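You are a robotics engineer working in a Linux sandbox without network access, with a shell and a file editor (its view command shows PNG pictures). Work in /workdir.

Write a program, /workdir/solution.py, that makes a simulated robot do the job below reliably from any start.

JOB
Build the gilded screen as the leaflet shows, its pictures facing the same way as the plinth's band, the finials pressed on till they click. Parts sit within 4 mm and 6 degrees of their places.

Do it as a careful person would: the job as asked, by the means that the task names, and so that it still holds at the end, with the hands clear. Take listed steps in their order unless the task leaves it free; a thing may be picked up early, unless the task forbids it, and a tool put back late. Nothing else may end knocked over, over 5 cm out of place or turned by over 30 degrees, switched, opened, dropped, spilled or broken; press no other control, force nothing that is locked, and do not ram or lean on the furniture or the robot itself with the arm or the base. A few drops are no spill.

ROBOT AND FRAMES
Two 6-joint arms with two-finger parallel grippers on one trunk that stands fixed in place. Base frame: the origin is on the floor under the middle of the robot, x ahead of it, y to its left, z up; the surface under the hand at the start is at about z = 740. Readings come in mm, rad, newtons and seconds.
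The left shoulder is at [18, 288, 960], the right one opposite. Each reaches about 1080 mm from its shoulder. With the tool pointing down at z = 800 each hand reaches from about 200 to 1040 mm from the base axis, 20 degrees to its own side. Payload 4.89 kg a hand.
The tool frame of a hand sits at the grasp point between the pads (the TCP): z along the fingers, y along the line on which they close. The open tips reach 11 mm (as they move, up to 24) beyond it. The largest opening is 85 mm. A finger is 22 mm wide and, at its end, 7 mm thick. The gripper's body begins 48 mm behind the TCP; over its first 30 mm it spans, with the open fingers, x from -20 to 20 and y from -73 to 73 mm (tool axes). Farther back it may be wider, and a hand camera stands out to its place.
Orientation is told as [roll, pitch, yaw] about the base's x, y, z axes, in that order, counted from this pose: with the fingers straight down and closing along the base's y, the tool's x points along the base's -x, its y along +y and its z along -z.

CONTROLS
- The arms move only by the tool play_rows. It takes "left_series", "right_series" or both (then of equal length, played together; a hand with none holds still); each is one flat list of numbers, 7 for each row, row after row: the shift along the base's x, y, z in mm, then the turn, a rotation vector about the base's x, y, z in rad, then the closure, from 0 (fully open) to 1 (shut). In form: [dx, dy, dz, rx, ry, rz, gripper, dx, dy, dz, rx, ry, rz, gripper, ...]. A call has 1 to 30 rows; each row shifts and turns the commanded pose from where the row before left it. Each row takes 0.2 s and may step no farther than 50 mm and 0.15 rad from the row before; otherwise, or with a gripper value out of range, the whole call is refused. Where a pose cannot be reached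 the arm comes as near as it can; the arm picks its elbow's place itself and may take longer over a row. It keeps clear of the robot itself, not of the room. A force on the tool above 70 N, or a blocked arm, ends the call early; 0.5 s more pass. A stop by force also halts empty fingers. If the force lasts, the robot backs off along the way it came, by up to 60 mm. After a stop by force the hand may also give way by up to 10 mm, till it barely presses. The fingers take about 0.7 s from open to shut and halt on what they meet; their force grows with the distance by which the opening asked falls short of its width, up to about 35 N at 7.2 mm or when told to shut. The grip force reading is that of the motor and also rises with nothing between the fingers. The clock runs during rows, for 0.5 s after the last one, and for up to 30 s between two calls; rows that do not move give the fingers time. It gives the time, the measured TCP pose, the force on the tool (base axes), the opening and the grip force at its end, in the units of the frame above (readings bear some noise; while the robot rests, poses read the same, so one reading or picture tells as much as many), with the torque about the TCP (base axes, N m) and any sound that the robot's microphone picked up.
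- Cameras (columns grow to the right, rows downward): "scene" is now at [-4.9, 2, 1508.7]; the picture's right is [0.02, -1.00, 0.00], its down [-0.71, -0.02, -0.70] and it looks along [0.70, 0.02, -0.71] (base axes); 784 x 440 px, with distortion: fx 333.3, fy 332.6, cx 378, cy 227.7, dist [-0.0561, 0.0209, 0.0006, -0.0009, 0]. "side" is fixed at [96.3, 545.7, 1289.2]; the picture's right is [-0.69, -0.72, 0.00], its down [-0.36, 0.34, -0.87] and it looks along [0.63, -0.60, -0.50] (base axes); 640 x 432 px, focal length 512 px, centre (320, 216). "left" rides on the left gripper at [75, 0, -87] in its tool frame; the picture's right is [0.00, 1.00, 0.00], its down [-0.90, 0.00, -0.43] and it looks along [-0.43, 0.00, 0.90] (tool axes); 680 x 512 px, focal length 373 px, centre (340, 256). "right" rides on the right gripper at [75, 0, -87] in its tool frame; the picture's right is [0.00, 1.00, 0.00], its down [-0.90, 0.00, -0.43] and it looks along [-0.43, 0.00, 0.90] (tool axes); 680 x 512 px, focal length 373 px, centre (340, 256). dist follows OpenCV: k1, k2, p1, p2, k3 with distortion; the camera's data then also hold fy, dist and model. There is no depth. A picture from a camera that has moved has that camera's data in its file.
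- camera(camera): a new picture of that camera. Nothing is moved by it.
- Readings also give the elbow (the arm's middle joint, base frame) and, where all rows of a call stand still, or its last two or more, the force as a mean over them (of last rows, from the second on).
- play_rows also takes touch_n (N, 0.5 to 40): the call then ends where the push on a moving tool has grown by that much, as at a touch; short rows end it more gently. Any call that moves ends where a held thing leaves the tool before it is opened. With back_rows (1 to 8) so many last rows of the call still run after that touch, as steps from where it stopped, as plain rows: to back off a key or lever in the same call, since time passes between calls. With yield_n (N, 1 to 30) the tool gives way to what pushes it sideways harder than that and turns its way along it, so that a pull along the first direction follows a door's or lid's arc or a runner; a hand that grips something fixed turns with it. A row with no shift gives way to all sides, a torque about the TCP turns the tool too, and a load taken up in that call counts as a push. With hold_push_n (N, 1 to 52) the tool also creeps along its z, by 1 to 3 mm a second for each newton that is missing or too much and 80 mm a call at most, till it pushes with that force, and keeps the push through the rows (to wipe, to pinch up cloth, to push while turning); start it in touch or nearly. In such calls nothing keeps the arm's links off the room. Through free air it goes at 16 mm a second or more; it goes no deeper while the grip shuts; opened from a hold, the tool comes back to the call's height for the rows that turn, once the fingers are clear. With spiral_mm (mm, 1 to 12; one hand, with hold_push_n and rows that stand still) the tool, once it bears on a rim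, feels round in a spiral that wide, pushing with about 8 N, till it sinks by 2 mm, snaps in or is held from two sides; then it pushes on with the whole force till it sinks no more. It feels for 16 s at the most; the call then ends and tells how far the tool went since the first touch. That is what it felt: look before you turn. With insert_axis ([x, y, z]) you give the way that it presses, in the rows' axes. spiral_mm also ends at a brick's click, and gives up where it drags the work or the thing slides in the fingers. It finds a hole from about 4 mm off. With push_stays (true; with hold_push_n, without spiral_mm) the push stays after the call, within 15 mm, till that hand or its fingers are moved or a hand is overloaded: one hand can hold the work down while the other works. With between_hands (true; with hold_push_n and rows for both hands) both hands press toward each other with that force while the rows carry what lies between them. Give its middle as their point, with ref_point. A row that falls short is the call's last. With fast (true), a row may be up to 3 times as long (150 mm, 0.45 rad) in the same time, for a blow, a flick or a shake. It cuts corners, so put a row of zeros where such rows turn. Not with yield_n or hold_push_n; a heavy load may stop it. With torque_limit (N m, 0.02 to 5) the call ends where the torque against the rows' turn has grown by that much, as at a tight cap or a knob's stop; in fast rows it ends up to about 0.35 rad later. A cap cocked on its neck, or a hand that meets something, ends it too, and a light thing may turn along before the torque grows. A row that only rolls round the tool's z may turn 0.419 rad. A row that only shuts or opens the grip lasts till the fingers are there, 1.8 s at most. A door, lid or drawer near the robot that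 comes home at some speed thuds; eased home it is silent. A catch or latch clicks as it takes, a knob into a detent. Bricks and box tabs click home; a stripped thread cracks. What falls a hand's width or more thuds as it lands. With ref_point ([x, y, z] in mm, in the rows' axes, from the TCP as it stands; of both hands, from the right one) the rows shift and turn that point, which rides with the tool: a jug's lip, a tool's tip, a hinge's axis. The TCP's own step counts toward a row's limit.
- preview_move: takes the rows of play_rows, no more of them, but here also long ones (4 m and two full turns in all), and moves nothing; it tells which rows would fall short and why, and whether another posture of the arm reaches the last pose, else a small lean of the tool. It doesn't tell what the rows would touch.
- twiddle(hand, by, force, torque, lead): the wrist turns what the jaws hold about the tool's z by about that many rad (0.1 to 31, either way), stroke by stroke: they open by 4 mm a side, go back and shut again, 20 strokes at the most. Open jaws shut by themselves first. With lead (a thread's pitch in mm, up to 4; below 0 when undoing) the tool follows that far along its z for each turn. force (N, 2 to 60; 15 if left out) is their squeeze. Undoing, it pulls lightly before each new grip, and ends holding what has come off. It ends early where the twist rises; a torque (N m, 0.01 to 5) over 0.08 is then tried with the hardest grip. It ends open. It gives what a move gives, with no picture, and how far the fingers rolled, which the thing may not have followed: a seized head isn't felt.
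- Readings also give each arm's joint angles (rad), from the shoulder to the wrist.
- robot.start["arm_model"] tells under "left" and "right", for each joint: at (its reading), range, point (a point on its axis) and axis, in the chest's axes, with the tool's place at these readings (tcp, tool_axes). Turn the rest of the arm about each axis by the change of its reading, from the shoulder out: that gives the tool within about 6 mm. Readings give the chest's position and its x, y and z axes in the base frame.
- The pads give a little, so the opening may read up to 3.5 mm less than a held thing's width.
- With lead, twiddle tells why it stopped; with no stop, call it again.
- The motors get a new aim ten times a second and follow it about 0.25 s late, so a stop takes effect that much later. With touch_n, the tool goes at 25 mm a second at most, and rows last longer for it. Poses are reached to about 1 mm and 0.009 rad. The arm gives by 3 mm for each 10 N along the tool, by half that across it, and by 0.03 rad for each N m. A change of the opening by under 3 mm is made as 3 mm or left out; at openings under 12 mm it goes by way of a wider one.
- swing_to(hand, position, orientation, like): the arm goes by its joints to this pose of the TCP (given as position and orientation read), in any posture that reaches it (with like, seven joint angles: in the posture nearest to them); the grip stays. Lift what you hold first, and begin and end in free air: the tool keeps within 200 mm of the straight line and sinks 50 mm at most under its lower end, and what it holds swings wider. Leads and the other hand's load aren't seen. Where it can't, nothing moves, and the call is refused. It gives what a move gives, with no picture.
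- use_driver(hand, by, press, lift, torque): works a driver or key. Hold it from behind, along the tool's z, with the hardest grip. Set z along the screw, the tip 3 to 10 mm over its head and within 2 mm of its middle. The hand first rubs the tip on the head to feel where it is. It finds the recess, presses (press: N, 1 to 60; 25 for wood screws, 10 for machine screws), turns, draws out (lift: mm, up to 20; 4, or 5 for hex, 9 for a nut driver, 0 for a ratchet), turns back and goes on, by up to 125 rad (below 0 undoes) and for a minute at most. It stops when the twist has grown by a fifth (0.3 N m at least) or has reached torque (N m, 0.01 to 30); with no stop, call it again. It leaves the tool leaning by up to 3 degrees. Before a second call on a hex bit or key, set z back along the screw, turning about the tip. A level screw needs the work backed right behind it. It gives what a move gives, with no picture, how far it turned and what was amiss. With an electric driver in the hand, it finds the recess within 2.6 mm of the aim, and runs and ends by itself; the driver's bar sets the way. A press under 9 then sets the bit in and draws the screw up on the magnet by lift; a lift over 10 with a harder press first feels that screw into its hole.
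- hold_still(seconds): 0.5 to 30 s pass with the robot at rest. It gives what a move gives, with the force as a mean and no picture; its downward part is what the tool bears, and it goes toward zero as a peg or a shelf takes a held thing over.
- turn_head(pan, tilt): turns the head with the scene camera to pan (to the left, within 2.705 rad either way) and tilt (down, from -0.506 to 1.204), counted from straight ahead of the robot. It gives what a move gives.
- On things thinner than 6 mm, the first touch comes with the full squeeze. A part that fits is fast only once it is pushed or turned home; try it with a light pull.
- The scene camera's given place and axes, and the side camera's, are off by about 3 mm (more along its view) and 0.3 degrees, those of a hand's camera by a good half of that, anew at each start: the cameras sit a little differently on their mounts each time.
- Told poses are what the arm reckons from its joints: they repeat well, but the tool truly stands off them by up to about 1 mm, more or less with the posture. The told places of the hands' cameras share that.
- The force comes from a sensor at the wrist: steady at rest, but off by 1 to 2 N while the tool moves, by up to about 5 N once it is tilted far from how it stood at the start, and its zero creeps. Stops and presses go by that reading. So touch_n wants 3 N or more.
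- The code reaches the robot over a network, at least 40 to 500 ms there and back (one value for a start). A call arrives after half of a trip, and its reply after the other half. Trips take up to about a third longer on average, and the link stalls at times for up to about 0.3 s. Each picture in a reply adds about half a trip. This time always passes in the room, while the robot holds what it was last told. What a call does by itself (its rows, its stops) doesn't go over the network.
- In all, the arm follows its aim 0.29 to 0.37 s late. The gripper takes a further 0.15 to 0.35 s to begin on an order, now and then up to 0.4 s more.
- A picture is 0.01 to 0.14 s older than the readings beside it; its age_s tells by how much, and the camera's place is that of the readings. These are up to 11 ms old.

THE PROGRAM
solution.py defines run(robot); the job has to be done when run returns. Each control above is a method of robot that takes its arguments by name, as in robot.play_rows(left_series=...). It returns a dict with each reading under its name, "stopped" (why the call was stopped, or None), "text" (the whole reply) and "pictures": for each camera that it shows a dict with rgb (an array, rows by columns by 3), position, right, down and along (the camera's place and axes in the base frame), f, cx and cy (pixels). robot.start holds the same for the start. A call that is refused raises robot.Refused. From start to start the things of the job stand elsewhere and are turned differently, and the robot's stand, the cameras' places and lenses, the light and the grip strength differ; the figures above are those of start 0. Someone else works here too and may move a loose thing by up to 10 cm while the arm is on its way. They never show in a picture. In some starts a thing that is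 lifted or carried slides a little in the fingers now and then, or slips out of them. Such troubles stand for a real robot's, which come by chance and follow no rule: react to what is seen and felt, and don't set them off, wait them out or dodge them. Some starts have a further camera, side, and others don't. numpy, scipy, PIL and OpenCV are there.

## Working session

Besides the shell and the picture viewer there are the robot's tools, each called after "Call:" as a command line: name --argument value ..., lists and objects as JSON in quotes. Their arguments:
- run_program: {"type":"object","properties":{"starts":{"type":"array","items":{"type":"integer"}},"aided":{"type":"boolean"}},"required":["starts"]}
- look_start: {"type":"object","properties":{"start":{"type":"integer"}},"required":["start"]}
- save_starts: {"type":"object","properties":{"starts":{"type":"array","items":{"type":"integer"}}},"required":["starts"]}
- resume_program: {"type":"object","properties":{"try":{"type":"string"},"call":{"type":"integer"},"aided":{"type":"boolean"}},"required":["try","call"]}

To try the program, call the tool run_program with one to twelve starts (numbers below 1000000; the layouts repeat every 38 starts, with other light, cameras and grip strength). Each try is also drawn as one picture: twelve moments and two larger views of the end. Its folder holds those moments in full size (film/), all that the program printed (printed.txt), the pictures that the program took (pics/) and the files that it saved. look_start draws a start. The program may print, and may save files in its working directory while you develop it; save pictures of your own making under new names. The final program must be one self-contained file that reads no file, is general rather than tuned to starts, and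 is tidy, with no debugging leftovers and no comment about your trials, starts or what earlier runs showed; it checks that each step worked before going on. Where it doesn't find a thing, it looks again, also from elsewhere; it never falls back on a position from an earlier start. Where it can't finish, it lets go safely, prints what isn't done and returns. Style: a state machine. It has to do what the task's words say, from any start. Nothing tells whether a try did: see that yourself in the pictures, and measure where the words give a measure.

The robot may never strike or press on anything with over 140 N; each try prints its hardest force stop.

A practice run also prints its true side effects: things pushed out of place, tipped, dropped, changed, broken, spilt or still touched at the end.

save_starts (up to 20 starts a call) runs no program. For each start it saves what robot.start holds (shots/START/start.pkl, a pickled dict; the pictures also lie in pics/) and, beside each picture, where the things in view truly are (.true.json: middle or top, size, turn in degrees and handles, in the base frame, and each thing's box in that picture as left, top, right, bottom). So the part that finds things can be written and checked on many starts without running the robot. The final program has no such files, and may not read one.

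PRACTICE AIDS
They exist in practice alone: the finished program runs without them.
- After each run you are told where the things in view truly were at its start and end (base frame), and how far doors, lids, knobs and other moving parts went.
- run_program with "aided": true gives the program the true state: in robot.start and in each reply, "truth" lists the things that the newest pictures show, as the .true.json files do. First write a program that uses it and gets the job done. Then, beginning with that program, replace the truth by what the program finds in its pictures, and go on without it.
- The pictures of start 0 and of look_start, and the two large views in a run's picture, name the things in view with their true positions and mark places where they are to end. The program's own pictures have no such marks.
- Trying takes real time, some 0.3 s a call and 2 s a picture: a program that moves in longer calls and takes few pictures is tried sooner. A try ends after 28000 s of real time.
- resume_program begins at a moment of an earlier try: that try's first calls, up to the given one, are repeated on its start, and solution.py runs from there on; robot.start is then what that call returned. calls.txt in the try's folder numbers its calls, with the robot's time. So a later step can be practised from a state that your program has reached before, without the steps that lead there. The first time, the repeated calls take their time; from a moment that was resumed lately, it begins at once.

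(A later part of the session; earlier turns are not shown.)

Call:
run_program --starts '[191,124,163,148,121,21,195,196,197,198,199,200]'

```text
start 191: the program ran to its end; ended at 1554 s after 649 calls; force stops 0; side effects: none; picture: runs/029_start191/film.png
truly, at the start (base frame, mm): grooved post middle [794.0, 315.0, 848.0], turned -90.0 degrees; grooved post middle [794.0, 260.0, 848.0], turned -90.0 degrees; grooved post middle [794.0, 205.0, 848.0], turned -90.0 degrees; grooved post middle [794.0, 150.0, 848.0], turned -90.0 degrees; short green panel middle [754.0, -390.0, 776.0], turned -90.0 degrees; gilded rail middle [705.0, 368.0, 756.0], turned 134.0 degrees; short green panel middle [699.0, -290.0, 776.0], turned -90.0 degrees; gilded rail middle [882.0, 316.0, 748.0], turned 13.0 degrees; short green panel middle [699.0, -390.0, 776.0], turned -90.0 degrees; gilded rail middle [646.0, 230.0, 760.0], turned -42.0 degrees; lily panel middle [809.0, -390.0, 792.0], turned -90.0 degrees; olive panel middle [754.0, -290.0, 792.0], turned -90.0 degrees; star panel middle [809.0, -290.0, 792.0], turned -90.0 degrees; top beam middle [585.0, -79.0, 761.0], turned 91.0 degrees; sun crest middle [639.0, -390.0, 789.0], turned -90.0 degrees; acorn finial middle [522.0, 190.0, 750.0], turned 143.0 degrees
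truly, at the end (base frame, mm): grooved post middle [714.0, -168.0, 852.0], turned -89.0 degrees; grooved post middle [714.0, -86.0, 852.0], turned -90.0 degrees; grooved post middle [714.0, 78.0, 852.0], turned -90.0 degrees; grooved post middle [714.0, -4.0, 852.0], turned -91.0 degrees; short green panel middle [714.0, -127.0, 802.0], turned -90.0 degrees; gilded rail middle [714.0, 37.0, 830.0], turned -90.0 degrees; short green panel middle [714.0, -44.0, 802.0], turned -90.0 degrees; gilded rail middle [714.0, -45.0, 830.0], turned 90.0 degrees; short green panel middle [714.0, 38.0, 802.0], turned -90.0 degrees; gilded rail middle [714.0, -127.0, 830.0], turned 90.0 degrees; lily panel middle [714.0, 38.0, 874.0], turned -90.0 degrees; olive panel middle [713.0, -45.0, 874.0], turned -90.0 degrees; star panel middle [713.0, -127.0, 874.0], turned -90.0 degrees; top beam middle [714.0, -45.0, 921.0], turned -90.0 degrees; sun crest middle [714.0, -45.0, 951.0], turned -90.0 degrees; acorn finial middle [713.0, 78.0, 948.0], turned 137.0 degrees
built 19 calls 649 t 1554 real 3059 cpu 372 MB 328

start 124: the program ran to its end; ended at 1969 s after 686 calls; force stops 0; side effects: none; picture: runs/029_start124/film.png
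truly, at the start (base frame, mm): grooved post middle [844.0, 365.0, 848.0], turned -90.0 degrees; grooved post middle [844.0, 310.0, 848.0], turned -90.0 degrees; grooved post middle [844.0, 255.0, 848.0], turned -90.0 degrees; grooved post middle [844.0, 200.0, 848.0], turned -90.0 degrees; short green panel middle [804.0, -340.0, 776.0], turned -90.0 degrees; gilded rail middle [761.0, 222.0, 760.0], turned 81.0 degrees; short green panel middle [749.0, -240.0, 776.0], turned -90.0 degrees; gilded rail middle [913.0, 353.0, 749.0], turned 92.0 degrees; short green panel middle [749.0, -340.0, 776.0], turned -90.0 degrees; gilded rail middle [754.0, 369.0, 760.0], turned 70.0 degrees; lily panel middle [859.0, -340.0, 792.0], turned -90.0 degrees; olive panel middle [804.0, -240.0, 792.0], turned -90.0 degrees; star panel middle [859.0, -240.0, 792.0], turned -90.0 degrees; top beam middle [637.0, 5.0, 761.0], turned -90.0 degrees; sun crest middle [689.0, -340.0, 789.0], turned -90.0 degrees; acorn finial middle [636.0, 322.0, 763.0], turned -170.0 degrees
truly, at the end (base frame, mm): grooved post middle [764.0, -118.0, 852.0], turned -90.0 degrees; grooved post middle [764.0, -36.0, 852.0], turned -90.0 degrees; grooved post middle [764.0, 46.0, 852.0], turned -90.0 degrees; grooved post middle [764.0, 128.0, 852.0], turned -90.0 degrees; short green panel middle [764.0, -76.0, 802.0], turned -90.0 degrees; gilded rail middle [764.0, -77.0, 830.0], turned 90.0 degrees; short green panel middle [764.0, 5.0, 802.0], turned -90.0 degrees; gilded rail middle [764.0, 86.0, 830.0], turned 90.0 degrees; short green panel middle [764.0, 88.0, 802.0], turned -90.0 degrees; gilded rail middle [764.0, 5.0, 830.0], turned -90.0 degrees; lily panel middle [763.0, 86.0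, 874.0], turned -90.0 degrees; olive panel middle [764.0, 5.0, 874.0], turned -90.0 degrees; star panel middle [763.0, -77.0, 874.0], turned -90.0 degrees; top beam middle [764.0, 5.0, 921.0], turned 90.0 degrees; sun crest middle [764.0, 5.0, 951.0], turned -91.0 degrees; acorn finial middle [764.0, -118.0, 948.0], turned -153.0 degrees
built 19 calls 686 t 1969 real 3570 cpu 424 MB 341

start 163: the program ran to its end; ended at 1660 s after 687 calls; force stops 0; side effects: none; picture: runs/029_start163/film.png
truly, at the start (base frame, mm): grooved post middle [694.0, 315.0, 848.0], turned -90.0 degrees; grooved post middle [694.0, 260.0, 848.0], turned -90.0 degrees; grooved post middle [694.0, 205.0, 848.0], turned -90.0 degrees; grooved post middle [694.0, 150.0, 848.0], turned -90.0 degrees; short green panel middle [654.0, -390.0, 776.0], turned -90.0 degrees; gilded rail middle [634.0, 331.0, 760.0], turned -104.0 degrees; short green panel middle [599.0, -290.0, 776.0], turned -90.0 degrees; gilded rail middle [574.0, 148.0, 760.0], turned 149.0 degrees; short green panel middle [599.0, -390.0, 776.0], turned -90.0 degrees; gilded rail middle [756.0, 345.0, 748.0], turned -83.0 degrees; lily panel middle [709.0, -390.0, 792.0], turned -90.0 degrees; olive panel middle [654.0, -290.0, 792.0], turned -90.0 degrees; star panel middle [709.0, -290.0, 792.0], turned -90.0 degrees; top beam middle [451.0, -62.0, 761.0], turned -107.0 degrees; sun crest middle [539.0, -390.0, 789.0], turned -90.0 degrees; acorn finial middle [498.0, 289.0, 762.0], turned 59.0 degrees
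truly, at the end (base frame, mm): grooved post middle [614.0, -86.0, 852.0], turned 90.0 degrees; grooved post middle [614.0, -168.0, 852.0], turned -90.0 degrees; grooved post middle [614.0, -4.0, 852.0], turned -90.0 degrees; grooved post middle [614.0, 78.0, 852.0], turned 89.0 degrees; short green panel middle [614.0, -127.0, 802.0], turned -90.0 degrees; gilded rail middle [614.0, -45.0, 830.0], turned -89.0 degrees; short green panel middle [614.0, -46.0, 802.0], turned -90.0 degrees; gilded rail middle [614.0, -127.0, 830.0], turned -90.0 degrees; short green panel middle [614.0, 38.0, 802.0], turned -90.0 degrees; gilded rail middle [614.0, 38.0, 830.0], turned 90.0 degrees; lily panel middle [613.0, 38.0, 874.0], turned -90.0 degrees; olive panel middle [614.0, -45.0, 874.0], turned -90.0 degrees; star panel middle [613.0, -126.0, 874.0], turned -90.0 degrees; top beam middle [614.0, -45.0, 921.0], turned -90.0 degrees; sun crest middle [614.0, -45.0, 951.0], turned -90.0 degrees; acorn finial middle [614.0, -168.0, 948.0], turned 152.0 degrees
built 19 calls 687 t 1660 real 3290 cpu 477 MB 334

start 148: the program ran to its end; ended at 1899 s after 696 calls; force stops 0; side effects: none; picture: runs/029_start148/film.png
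truly, at the start (base frame, mm): grooved post middle [844.0, 365.0, 848.0], turned -90.0 degrees; grooved post middle [844.0, 310.0, 848.0], turned -90.0 degrees; grooved post middle [844.0, 255.0, 848.0], turned -90.0 degrees; grooved post middle [844.0, 200.0, 848.0], turned -90.0 degrees; short green panel middle [804.0, -340.0, 776.0], turned -90.0 degrees; gilded rail middle [848.0, 419.0, 755.0], turned 22.0 degrees; short green panel middle [749.0, -240.0, 776.0], turned -90.0 degrees; gilded rail middle [720.0, 251.0, 760.0], turned 119.0 degrees; short green panel middle [749.0, -340.0, 776.0], turned -90.0 degrees; gilded rail middle [718.0, 430.0, 748.0], turned 7.0 degrees; lily panel middle [859.0, -340.0, 792.0], turned -90.0 degrees; olive panel middle [804.0, -240.0, 792.0], turned -90.0 degrees; star panel middle [859.0, -240.0, 792.0], turned -90.0 degrees; top beam middle [629.0, -132.0, 761.0], turned 81.0 degrees; sun crest middle [689.0, -340.0, 789.0], turned -90.0 degrees; acorn finial middle [576.0, 191.0, 750.0], turned -173.0 degrees
truly, at the end (base frame, mm): grooved post middle [764.0, -36.0, 852.0], turned -91.0 degrees; grooved post middle [764.0, 46.0, 852.0], turned -90.0 degrees; grooved post middle [764.0, 129.0, 852.0], turned -90.0 degrees; grooved post middle [764.0, -118.0, 852.0], turned 90.0 degrees; short green panel middle [764.0, 6.0, 802.0], turned -91.0 degrees; gilded rail middle [764.0, 6.0, 830.0], turned 91.0 degrees; short green panel middle [764.0, -76.0, 802.0], turned -90.0 degrees; gilded rail middle [765.0, -77.0, 830.0], turned 90.0 degrees; short green panel middle [763.0, 87.0, 802.0], turned -90.0 degrees; gilded rail middle [764.0, 87.0, 830.0], turned -90.0 degrees; lily panel middle [763.0, 87.0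, 874.0], turned -90.0 degrees; olive panel middle [765.0, 6.0, 874.0], turned -90.0 degrees; star panel middle [764.0, -77.0, 874.0], turned -90.0 degrees; top beam middle [764.0, 6.0, 921.0], turned 90.0 degrees; sun crest middle [764.0, 6.0, 951.0], turned -89.0 degrees; acorn finial middle [763.0, 129.0, 948.0], turned 163.0 degrees
built 19 calls 696 t 1899 real 3837 cpu 614 MB 328

start 121: the program ran to its end; ended at 1908 s after 777 calls; force stops 0; side effects: none; picture: runs/029_start121/film.png
truly, at the start (base frame, mm): grooved post middle [794.0, 315.0, 848.0], turned -90.0 degrees; grooved post middle [794.0, 260.0, 848.0], turned -90.0 degrees; grooved post middle [794.0, 205.0, 848.0], turned -90.0 degrees; grooved post middle [794.0, 150.0, 848.0], turned -90.0 degrees; short green panel middle [754.0, -390.0, 776.0], turned -90.0 degrees; gilded rail middle [702.0, 176.0, 760.0], turned 76.0 degrees; short green panel middle [699.0, -290.0, 776.0], turned -90.0 degrees; gilded rail middle [616.0, 178.0, 760.0], turned -1.0 degrees; short green panel middle [699.0, -390.0, 776.0], turned -90.0 degrees; gilded rail middle [878.0, 324.0, 748.0], turned 114.0 degrees; lily panel middle [809.0, -390.0, 792.0], turned -90.0 degrees; olive panel middle [754.0, -290.0, 792.0], turned -90.0 degrees; star panel middle [809.0, -290.0, 792.0], turned -90.0 degrees; top beam middle [572.0, -136.0, 761.0], turned 102.0 degrees; sun crest middle [639.0, -390.0, 789.0], turned -90.0 degrees; acorn finial middle [578.0, 377.0, 750.0], turned 69.0 degrees
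truly, at the end (base frame, mm): grooved post middle [714.0, -86.0, 852.0], turned -90.0 degrees; grooved post middle [714.0, -4.0, 852.0], turned -89.0 degrees; grooved post middle [714.0, 78.0, 852.0], turned -91.0 degrees; grooved post middle [714.0, -168.0, 852.0], turned 90.0 degrees; short green panel middle [714.0, -127.0, 802.0], turned -91.0 degrees; gilded rail middle [714.0, -127.0, 830.0], turned -90.0 degrees; short green panel middle [714.0, -45.0, 802.0], turned -90.0 degrees; gilded rail middle [714.0, -45.0, 830.0], turned 90.0 degrees; short green panel middle [713.0, 37.0, 802.0], turned -90.0 degrees; gilded rail middle [714.0, 37.0, 830.0], turned -90.0 degrees; lily panel middle [713.0, 37.0, 874.0], turned -90.0 degrees; olive panel middle [715.0, -46.0, 874.0], turned -90.0 degrees; star panel middle [714.0, -127.0, 874.0], turned -90.0 degrees; top beam middle [713.0, -45.0, 921.0], turned 90.0 degrees; sun crest middle [713.0, -45.0, 951.0], turned -90.0 degrees; acorn finial middle [714.0, -4.0, 948.0], turned -117.0 degrees
built 19 calls 777 t 1908 real 3490 cpu 500 MB 337

start 21: the program ran to its end; ended at 1799 s after 706 calls; force stops 0; side effects: none; picture: runs/029_start21/film.png
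truly, at the start (base frame, mm): grooved post middle [744.0, 415.0, 848.0], turned -90.0 degrees; grooved post middle [744.0, 360.0, 848.0], turned -90.0 degrees; grooved post middle [744.0, 305.0, 848.0], turned -90.0 degrees; grooved post middle [744.0, 250.0, 848.0], turned -90.0 degrees; short green panel middle [704.0, -290.0, 776.0], turned -90.0 degrees; gilded rail middle [831.0, 423.0, 748.0], turned -94.0 degrees; short green panel middle [649.0, -190.0, 776.0], turned -90.0 degrees; gilded rail middle [619.0, 359.0, 760.0], turned -67.0 degrees; short green panel middle [649.0, -290.0, 776.0], turned -90.0 degrees; gilded rail middle [598.0, 273.0, 760.0], turned 124.0 degrees; lily panel middle [759.0, -290.0, 792.0], turned -90.0 degrees; olive panel middle [704.0, -190.0, 792.0], turned -90.0 degrees; star panel middle [759.0, -190.0, 792.0], turned -90.0 degrees; top beam middle [537.0, 55.0, 761.0], turned -90.0 degrees; sun crest middle [589.0, -290.0, 789.0], turned -90.0 degrees; acorn finial middle [541.0, 443.0, 763.0], turned 22.0 degrees
truly, at the end (base frame, mm): grooved post middle [664.0, -68.0, 852.0], turned -90.0 degrees; grooved post middle [664.0, 14.0, 852.0], turned -89.0 degrees; grooved post middle [664.0, 96.0, 852.0], turned -90.0 degrees; grooved post middle [664.0, 178.0, 852.0], turned -91.0 degrees; short green panel middle [664.0, -26.0, 802.0], turned -90.0 degrees; gilded rail middle [664.0, 138.0, 830.0], turned 90.0 degrees; short green panel middle [664.0, 55.0, 802.0], turned -90.0 degrees; gilded rail middle [664.0, -27.0, 830.0], turned -90.0 degrees; short green panel middle [664.0, 136.0, 802.0], turned -90.0 degrees; gilded rail middle [664.0, 54.0, 830.0], turned -90.0 degrees; lily panel middle [664.0,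 137.0, 874.0], turned -91.0 degrees; olive panel middle [663.0, 56.0, 874.0], turned -90.0 degrees; star panel middle [665.0, -27.0, 874.0], turned -90.0 degrees; top beam middle [663.0, 55.0, 921.0], turned 90.0 degrees; sun crest middle [663.0, 55.0, 951.0], turned -89.0 degrees; acorn finial middle [664.0, 14.0, 948.0], turned 167.0 degrees
built 19 calls 706 t 1799 real 3387 cpu 435 MB 335

start 195: the program ran to its end; ended at 1843 s after 748 calls; force stops 0; side effects: none; picture: runs/029_start195/film.png
truly, at the start (base frame, mm): grooved post middle [694.0, 365.0, 848.0], turned -90.0 degrees; grooved post middle [694.0, 310.0, 848.0], turned -90.0 degrees; grooved post middle [694.0, 255.0, 848.0], turned -90.0 degrees; grooved post middle [694.0, 200.0, 848.0], turned -90.0 degrees; short green panel middle [654.0, -340.0, 776.0], turned -90.0 degrees; gilded rail middle [743.0, 416.0, 757.0], turned 107.0 degrees; short green panel middle [599.0, -240.0, 776.0], turned -90.0 degrees; gilded rail middle [599.0, 232.0, 760.0], turned -48.0 degrees; short green panel middle [599.0, -340.0, 776.0], turned -90.0 degrees; gilded rail middle [522.0, 341.0, 760.0], turned 144.0 degrees; lily panel middle [709.0, -340.0, 792.0], turned -90.0 degrees; olive panel middle [654.0, -240.0, 792.0], turned -90.0 degrees; star panel middle [709.0, -240.0, 792.0], turned -90.0 degrees; top beam middle [447.0, -18.0, 761.0], turned -95.0 degrees; sun crest middle [539.0, -340.0, 789.0], turned -90.0 degrees; acorn finial middle [533.0, 119.0, 762.0], turned 115.0 degrees
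truly, at the end (base frame, mm): grooved post middle [614.0, -118.0, 852.0], turned -90.0 degrees; grooved post middle [614.0, -35.0, 852.0], turned -90.0 degrees; grooved post middle [614.0, 47.0, 852.0], turned -90.0 degrees; grooved post middle [614.0, 128.0, 852.0], turned 90.0 degrees; short green panel middle [614.0, -77.0, 802.0], turned -89.0 degrees; gilded rail middle [614.0, 88.0, 830.0], turned -90.0 degrees; short green panel middle [613.0, 6.0, 802.0], turned -90.0 degrees; gilded rail middle [614.0, 6.0, 830.0], turned 91.0 degrees; short green panel middle [614.0, 88.0, 802.0], turned -90.0 degrees; gilded rail middle [614.0, -77.0, 830.0], turned 90.0 degrees; lily panel middle [613.0, 87.0, 874.0], turned -90.0 degrees; olive panel middle [614.0, 6.0, 874.0], turned -90.0 degrees; star panel middle [614.0, -77.0, 874.0], turned -90.0 degrees; top beam middle [614.0, 5.0, 921.0], turned 90.0 degrees; sun crest middle [614.0, 5.0, 951.0], turned -90.0 degrees; acorn finial middle [614.0, 47.0, 948.0], turned 99.0 degrees
built 19 calls 748 t 1843 real 3405 cpu 468 MB 339 GRA:post

start 196: the program ran to its end; ended at 1747 s after 664 calls; force stops 0; side effects: none; picture: runs/029_start196/film.png
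truly, at the start (base frame, mm): grooved post middle [744.0, 315.0, 848.0], turned -90.0 degrees; grooved post middle [744.0, 260.0, 848.0], turned -90.0 degrees; grooved post middle [744.0, 205.0, 848.0], turned -90.0 degrees; grooved post middle [744.0, 150.0, 848.0], turned -90.0 degrees; short green panel middle [704.0, -390.0, 776.0], turned -90.0 degrees; gilded rail middle [581.0, 294.0, 760.0], turned -114.0 degrees; short green panel middle [649.0, -290.0, 776.0], turned -90.0 degrees; gilded rail middle [826.0, 330.0, 754.0], turned -10.0 degrees; short green panel middle [649.0, -390.0, 776.0], turned -90.0 degrees; gilded rail middle [664.0, 214.0, 760.0], turned -146.0 degrees; lily panel middle [759.0, -390.0, 792.0], turned -90.0 degrees; olive panel middle [704.0, -290.0, 792.0], turned -90.0 degrees; star panel middle [759.0, -290.0, 792.0], turned -90.0 degrees; top beam middle [472.0, 54.0, 749.0], turned -90.0 degrees; sun crest middle [589.0, -390.0, 789.0], turned -90.0 degrees; acorn finial middle [532.0, 299.0, 762.0], turned 18.0 degrees
truly, at the end (base frame, mm): grooved post middle [664.0, -168.0, 852.0], turned -90.0 degrees; grooved post middle [664.0, -86.0, 852.0], turned -90.0 degrees; grooved post middle [664.0, 78.0, 852.0], turned -91.0 degrees; grooved post middle [664.0, -4.0, 852.0], turned -89.0 degrees; short green panel middle [664.0, -128.0, 802.0], turned -90.0 degrees; gilded rail middle [664.0, 37.0, 830.0], turned -90.0 degrees; short green panel middle [664.0, -44.0, 802.0], turned -89.0 degrees; gilded rail middle [664.0, -128.0, 830.0], turned -90.0 degrees; short green panel middle [664.0, 38.0, 802.0], turned -91.0 degrees; gilded rail middle [664.0, -45.0, 830.0], turned 90.0 degrees; lily panel middle [664.0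, 37.0, 874.0], turned -90.0 degrees; olive panel middle [665.0, -46.0, 874.0], turned -90.0 degrees; star panel middle [665.0, -126.0, 874.0], turned -90.0 degrees; top beam middle [665.0, -45.0, 921.0], turned 90.0 degrees; sun crest middle [664.0, -45.0, 951.0], turned -90.0 degrees; acorn finial middle [664.0, -86.0, 948.0], turned 145.0 degrees
built 19 calls 664 t 1747 real 3236 cpu 396 MB 326

start 197: the program ran to its end; ended at 2215 s after 830 calls; force stops 0; side effects: none; picture: runs/029_start197/film.png
truly, at the start (base frame, mm): grooved post middle [794.0, 315.0, 848.0], turned -90.0 degrees; grooved post middle [794.0, 260.0, 848.0], turned -90.0 degrees; grooved post middle [794.0, 205.0, 848.0], turned -90.0 degrees; grooved post middle [794.0, 150.0, 848.0], turned -90.0 degrees; short green panel middle [754.0, -390.0, 776.0], turned -90.0 degrees; gilded rail middle [702.0, 176.0, 760.0], turned 76.0 degrees; short green panel middle [699.0, -290.0, 776.0], turned -90.0 degrees; gilded rail middle [616.0, 178.0, 760.0], turned -1.0 degrees; short green panel middle [699.0, -390.0, 776.0], turned -90.0 degrees; gilded rail middle [878.0, 324.0, 748.0], turned 115.0 degrees; lily panel middle [809.0, -390.0, 792.0], turned -90.0 degrees; olive panel middle [754.0, -290.0, 792.0], turned -90.0 degrees; star panel middle [809.0, -290.0, 792.0], turned -90.0 degrees; top beam middle [572.0, -136.0, 761.0], turned 102.0 degrees; sun crest middle [639.0, -390.0, 789.0], turned -90.0 degrees; acorn finial middle [578.0, 377.0, 750.0], turned 69.0 degrees
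truly, at the end (base frame, mm): grooved post middle [714.0, -168.0, 852.0], turned -90.0 degrees; grooved post middle [714.0, -86.0, 852.0], turned -90.0 degrees; grooved post middle [714.0, 79.0, 852.0], turned -90.0 degrees; grooved post middle [714.0, -4.0, 852.0], turned -90.0 degrees; short green panel middle [714.0, -126.0, 802.0], turned -90.0 degrees; gilded rail middle [714.0, -126.0, 830.0], turned 90.0 degrees; short green panel middle [714.0, -44.0, 802.0], turned -91.0 degrees; gilded rail middle [714.0, -45.0, 830.0], turned 90.0 degrees; short green panel middle [714.0, 39.0, 802.0], turned -90.0 degrees; gilded rail middle [714.0, 37.0, 830.0], turned -90.0 degrees; lily panel middle [713.0, 37.0, 874.0], turned -90.0 degrees; olive panel middle [713.0, -45.0, 874.0], turned -90.0 degrees; star panel middle [713.0, -127.0, 874.0], turned -90.0 degrees; top beam middle [714.0, -44.0, 921.0], turned 90.0 degrees; sun crest middle [715.0, -44.0, 951.0], turned -90.0 degrees; acorn finial middle [714.0, -4.0, 948.0], turned -117.0 degrees
built 19 calls 830 t 2215 real 3906 cpu 472 MB 342 GRA:fini GRA:fini GRA:fini GRA:fini PRO:fini

start 198: the program ran to its end; ended at 1560 s after 633 calls; force stops 0; side effects: none; picture: runs/029_start198/film.png
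truly, at the start (base frame, mm): grooved post middle [694.0, 465.0, 848.0], turned -90.0 degrees; grooved post middle [694.0, 410.0, 848.0], turned -90.0 degrees; grooved post middle [694.0, 355.0, 848.0], turned -90.0 degrees; grooved post middle [694.0, 300.0, 848.0], turned -90.0 degrees; short green panel middle [654.0, -240.0, 776.0], turned -90.0 degrees; gilded rail middle [578.0, 340.0, 760.0], turned -72.0 degrees; short green panel middle [599.0, -140.0, 776.0], turned -90.0 degrees; gilded rail middle [740.0, 502.0, 760.0], turned 3.0 degrees; short green panel middle [599.0, -240.0, 776.0], turned -90.0 degrees; gilded rail middle [790.0, 400.0, 748.0], turned -19.0 degrees; lily panel middle [709.0, -240.0, 792.0], turned -90.0 degrees; olive panel middle [654.0, -140.0, 792.0], turned -90.0 degrees; star panel middle [709.0, -140.0, 792.0], turned -90.0 degrees; top beam middle [512.0, 3.0, 761.0], turned -99.0 degrees; sun crest middle [539.0, -240.0, 789.0], turned -90.0 degrees; acorn finial middle [454.0, 539.0, 750.0], turned 52.0 degrees
truly, at the end (base frame, mm): grooved post middle [614.0, 64.0, 852.0], turned -90.0 degrees; grooved post middle [614.0, -18.0, 852.0], turned -90.0 degrees; grooved post middle [614.0, 228.0, 852.0], turned -90.0 degrees; grooved post middle [614.0, 146.0, 852.0], turned -90.0 degrees; short green panel middle [614.0, 23.0, 802.0], turned -89.0 degrees; gilded rail middle [614.0, 186.0, 830.0], turned 91.0 degrees; short green panel middle [613.0, 106.0, 802.0], turned -90.0 degrees; gilded rail middle [614.0, 24.0, 830.0], turned 90.0 degrees; short green panel middle [613.0, 188.0, 802.0], turned -90.0 degrees; gilded rail middle [614.0, 105.0, 830.0], turned -90.0 degrees; lily panel middle [614.0, 187.0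, 874.0], turned -90.0 degrees; olive panel middle [614.0, 105.0, 874.0], turned -90.0 degrees; star panel middle [614.0, 23.0, 874.0], turned -90.0 degrees; top beam middle [614.0, 105.0, 921.0], turned 90.0 degrees; sun crest middle [614.0, 105.0, 951.0], turned -90.0 degrees; acorn finial middle [614.0, 228.0, 948.0], turned -96.0 degrees
built 19 calls 633 t 1560 real 3033 cpu 361 MB 342

start 199: the program ran to its end; ended at 2334 s after 1015 calls; force stops 0; side effects: screen finial1 on the floor; picture: runs/029_start199/film.png
truly, at the start (base frame, mm): grooved post middle [644.0, 465.0, 848.0], turned -90.0 degrees; grooved post middle [644.0, 410.0, 848.0], turned -90.0 degrees; grooved post middle [644.0, 355.0, 848.0], turned -90.0 degrees; grooved post middle [644.0, 300.0, 848.0], turned -90.0 degrees; short green panel middle [604.0, -240.0, 776.0], turned -90.0 degrees; gilded rail middle [681.0, 381.0, 760.0], turned 82.0 degrees; short green panel middle [549.0, -140.0, 776.0], turned -90.0 degrees; gilded rail middle [499.0, 332.0, 760.0], turned 22.0 degrees; short green panel middle [549.0, -240.0, 776.0], turned -90.0 degrees; gilded rail middle [503.0, 401.0, 760.0], turned -107.0 degrees; lily panel middle [659.0, -240.0, 792.0], turned -90.0 degrees; olive panel middle [604.0, -140.0, 792.0], turned -90.0 degrees; star panel middle [659.0, -140.0, 792.0], turned -90.0 degrees; top beam middle [429.0, 131.0, 761.0], turned 97.0 degrees; sun crest middle [489.0, -240.0, 789.0], turned -90.0 degrees; acorn finial middle [403.0, 535.0, 750.0], turned 112.0 degrees
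truly, at the end (base frame, mm): grooved post middle [564.0, 228.0, 852.0], turned -90.0 degrees; grooved post middle [564.0, 146.0, 852.0], turned -89.0 degrees; grooved post middle [564.0, -18.0, 852.0], turned -89.0 degrees; grooved post middle [564.0, 64.0, 852.0], turned 90.0 degrees; short green panel middle [564.0, 22.0, 802.0], turned -90.0 degrees; gilded rail middle [564.0, 187.0, 830.0], turned -90.0 degrees; short green panel middle [563.0, 104.0, 802.0], turned -90.0 degrees; gilded rail middle [564.0, 106.0, 830.0], turned -90.0 degrees; short green panel middle [564.0, 187.0, 802.0], turned -89.0 degrees; gilded rail middle [563.0, 23.0, 830.0], turned -90.0 degrees; lily panel middle [563.0, 187.0, 874.0], turned -90.0 degrees; olive panel middle [565.0, 105.0, 874.0], turned -90.0 degrees; star panel middle [564.0, 23.0, 874.0], turned -90.0 degrees; top beam middle [564.0, 105.0, 921.0], turned 90.0 degrees; sun crest middle [489.0, -240.0, 789.0], turned -90.0 degrees; acorn finial middle [-778.0, 560.0, 10.0], turned 69.0 degrees
built 17 calls 1015 t 2332 real 4096 cpu 684 MB 341 CAR:gree GRA:rail SET:fini

start 200: the program ran to its end; ended at 1707 s after 655 calls; force stops 0; side effects: none; picture: runs/029_start200/film.png
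truly, at the start (base frame, mm): grooved post middle [844.0, 365.0, 848.0], turned -90.0 degrees; grooved post middle [844.0, 310.0, 848.0], turned -90.0 degrees; grooved post middle [844.0, 255.0, 848.0], turned -90.0 degrees; grooved post middle [844.0, 200.0, 848.0], turned -90.0 degrees; short green panel middle [804.0, -340.0, 776.0], turned -90.0 degrees; gilded rail middle [761.0, 222.0, 760.0], turned 81.0 degrees; short green panel middle [749.0, -240.0, 776.0], turned -90.0 degrees; gilded rail middle [913.0, 354.0, 749.0], turned 92.0 degrees; short green panel middle [749.0, -340.0, 776.0], turned -90.0 degrees; gilded rail middle [754.0, 369.0, 760.0], turned 70.0 degrees; lily panel middle [859.0, -340.0, 792.0], turned -90.0 degrees; olive panel middle [804.0, -240.0, 792.0], turned -90.0 degrees; star panel middle [859.0, -240.0, 792.0], turned -90.0 degrees; top beam middle [637.0, 5.0, 761.0], turned -90.0 degrees; sun crest middle [689.0, -340.0, 789.0], turned -90.0 degrees; acorn finial middle [636.0, 322.0, 763.0], turned -170.0 degrees
truly, at the end (base frame, mm): grooved post middle [764.0, 47.0, 852.0], turned -90.0 degrees; grooved post middle [764.0, -36.0, 852.0], turned -89.0 degrees; grooved post middle [764.0, 128.0, 852.0], turned -91.0 degrees; grooved post middle [764.0, -118.0, 852.0], turned 90.0 degrees; short green panel middle [764.0, 6.0, 802.0], turned -90.0 degrees; gilded rail middle [764.0, -76.0, 830.0], turned 90.0 degrees; short green panel middle [764.0, -77.0, 802.0], turned -89.0 degrees; gilded rail middle [764.0, 88.0, 830.0], turned -90.0 degrees; short green panel middle [764.0, 87.0, 802.0], turned -89.0 degrees; gilded rail middle [764.0, 6.0, 830.0], turned -90.0 degrees; lily panel middle [763.0, 87.0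, 874.0], turned -90.0 degrees; olive panel middle [763.0, 6.0, 874.0], turned -90.0 degrees; star panel middle [765.0, -77.0, 874.0], turned -90.0 degrees; top beam middle [763.0, 5.0, 921.0], turned -90.0 degrees; sun crest middle [763.0, 5.0, 951.0], turned -90.0 degrees; acorn finial middle [764.0, -118.0, 948.0], turned -154.0 degrees
built 19 calls 655 t 1707 real 3162 cpu 364 MB 343
```

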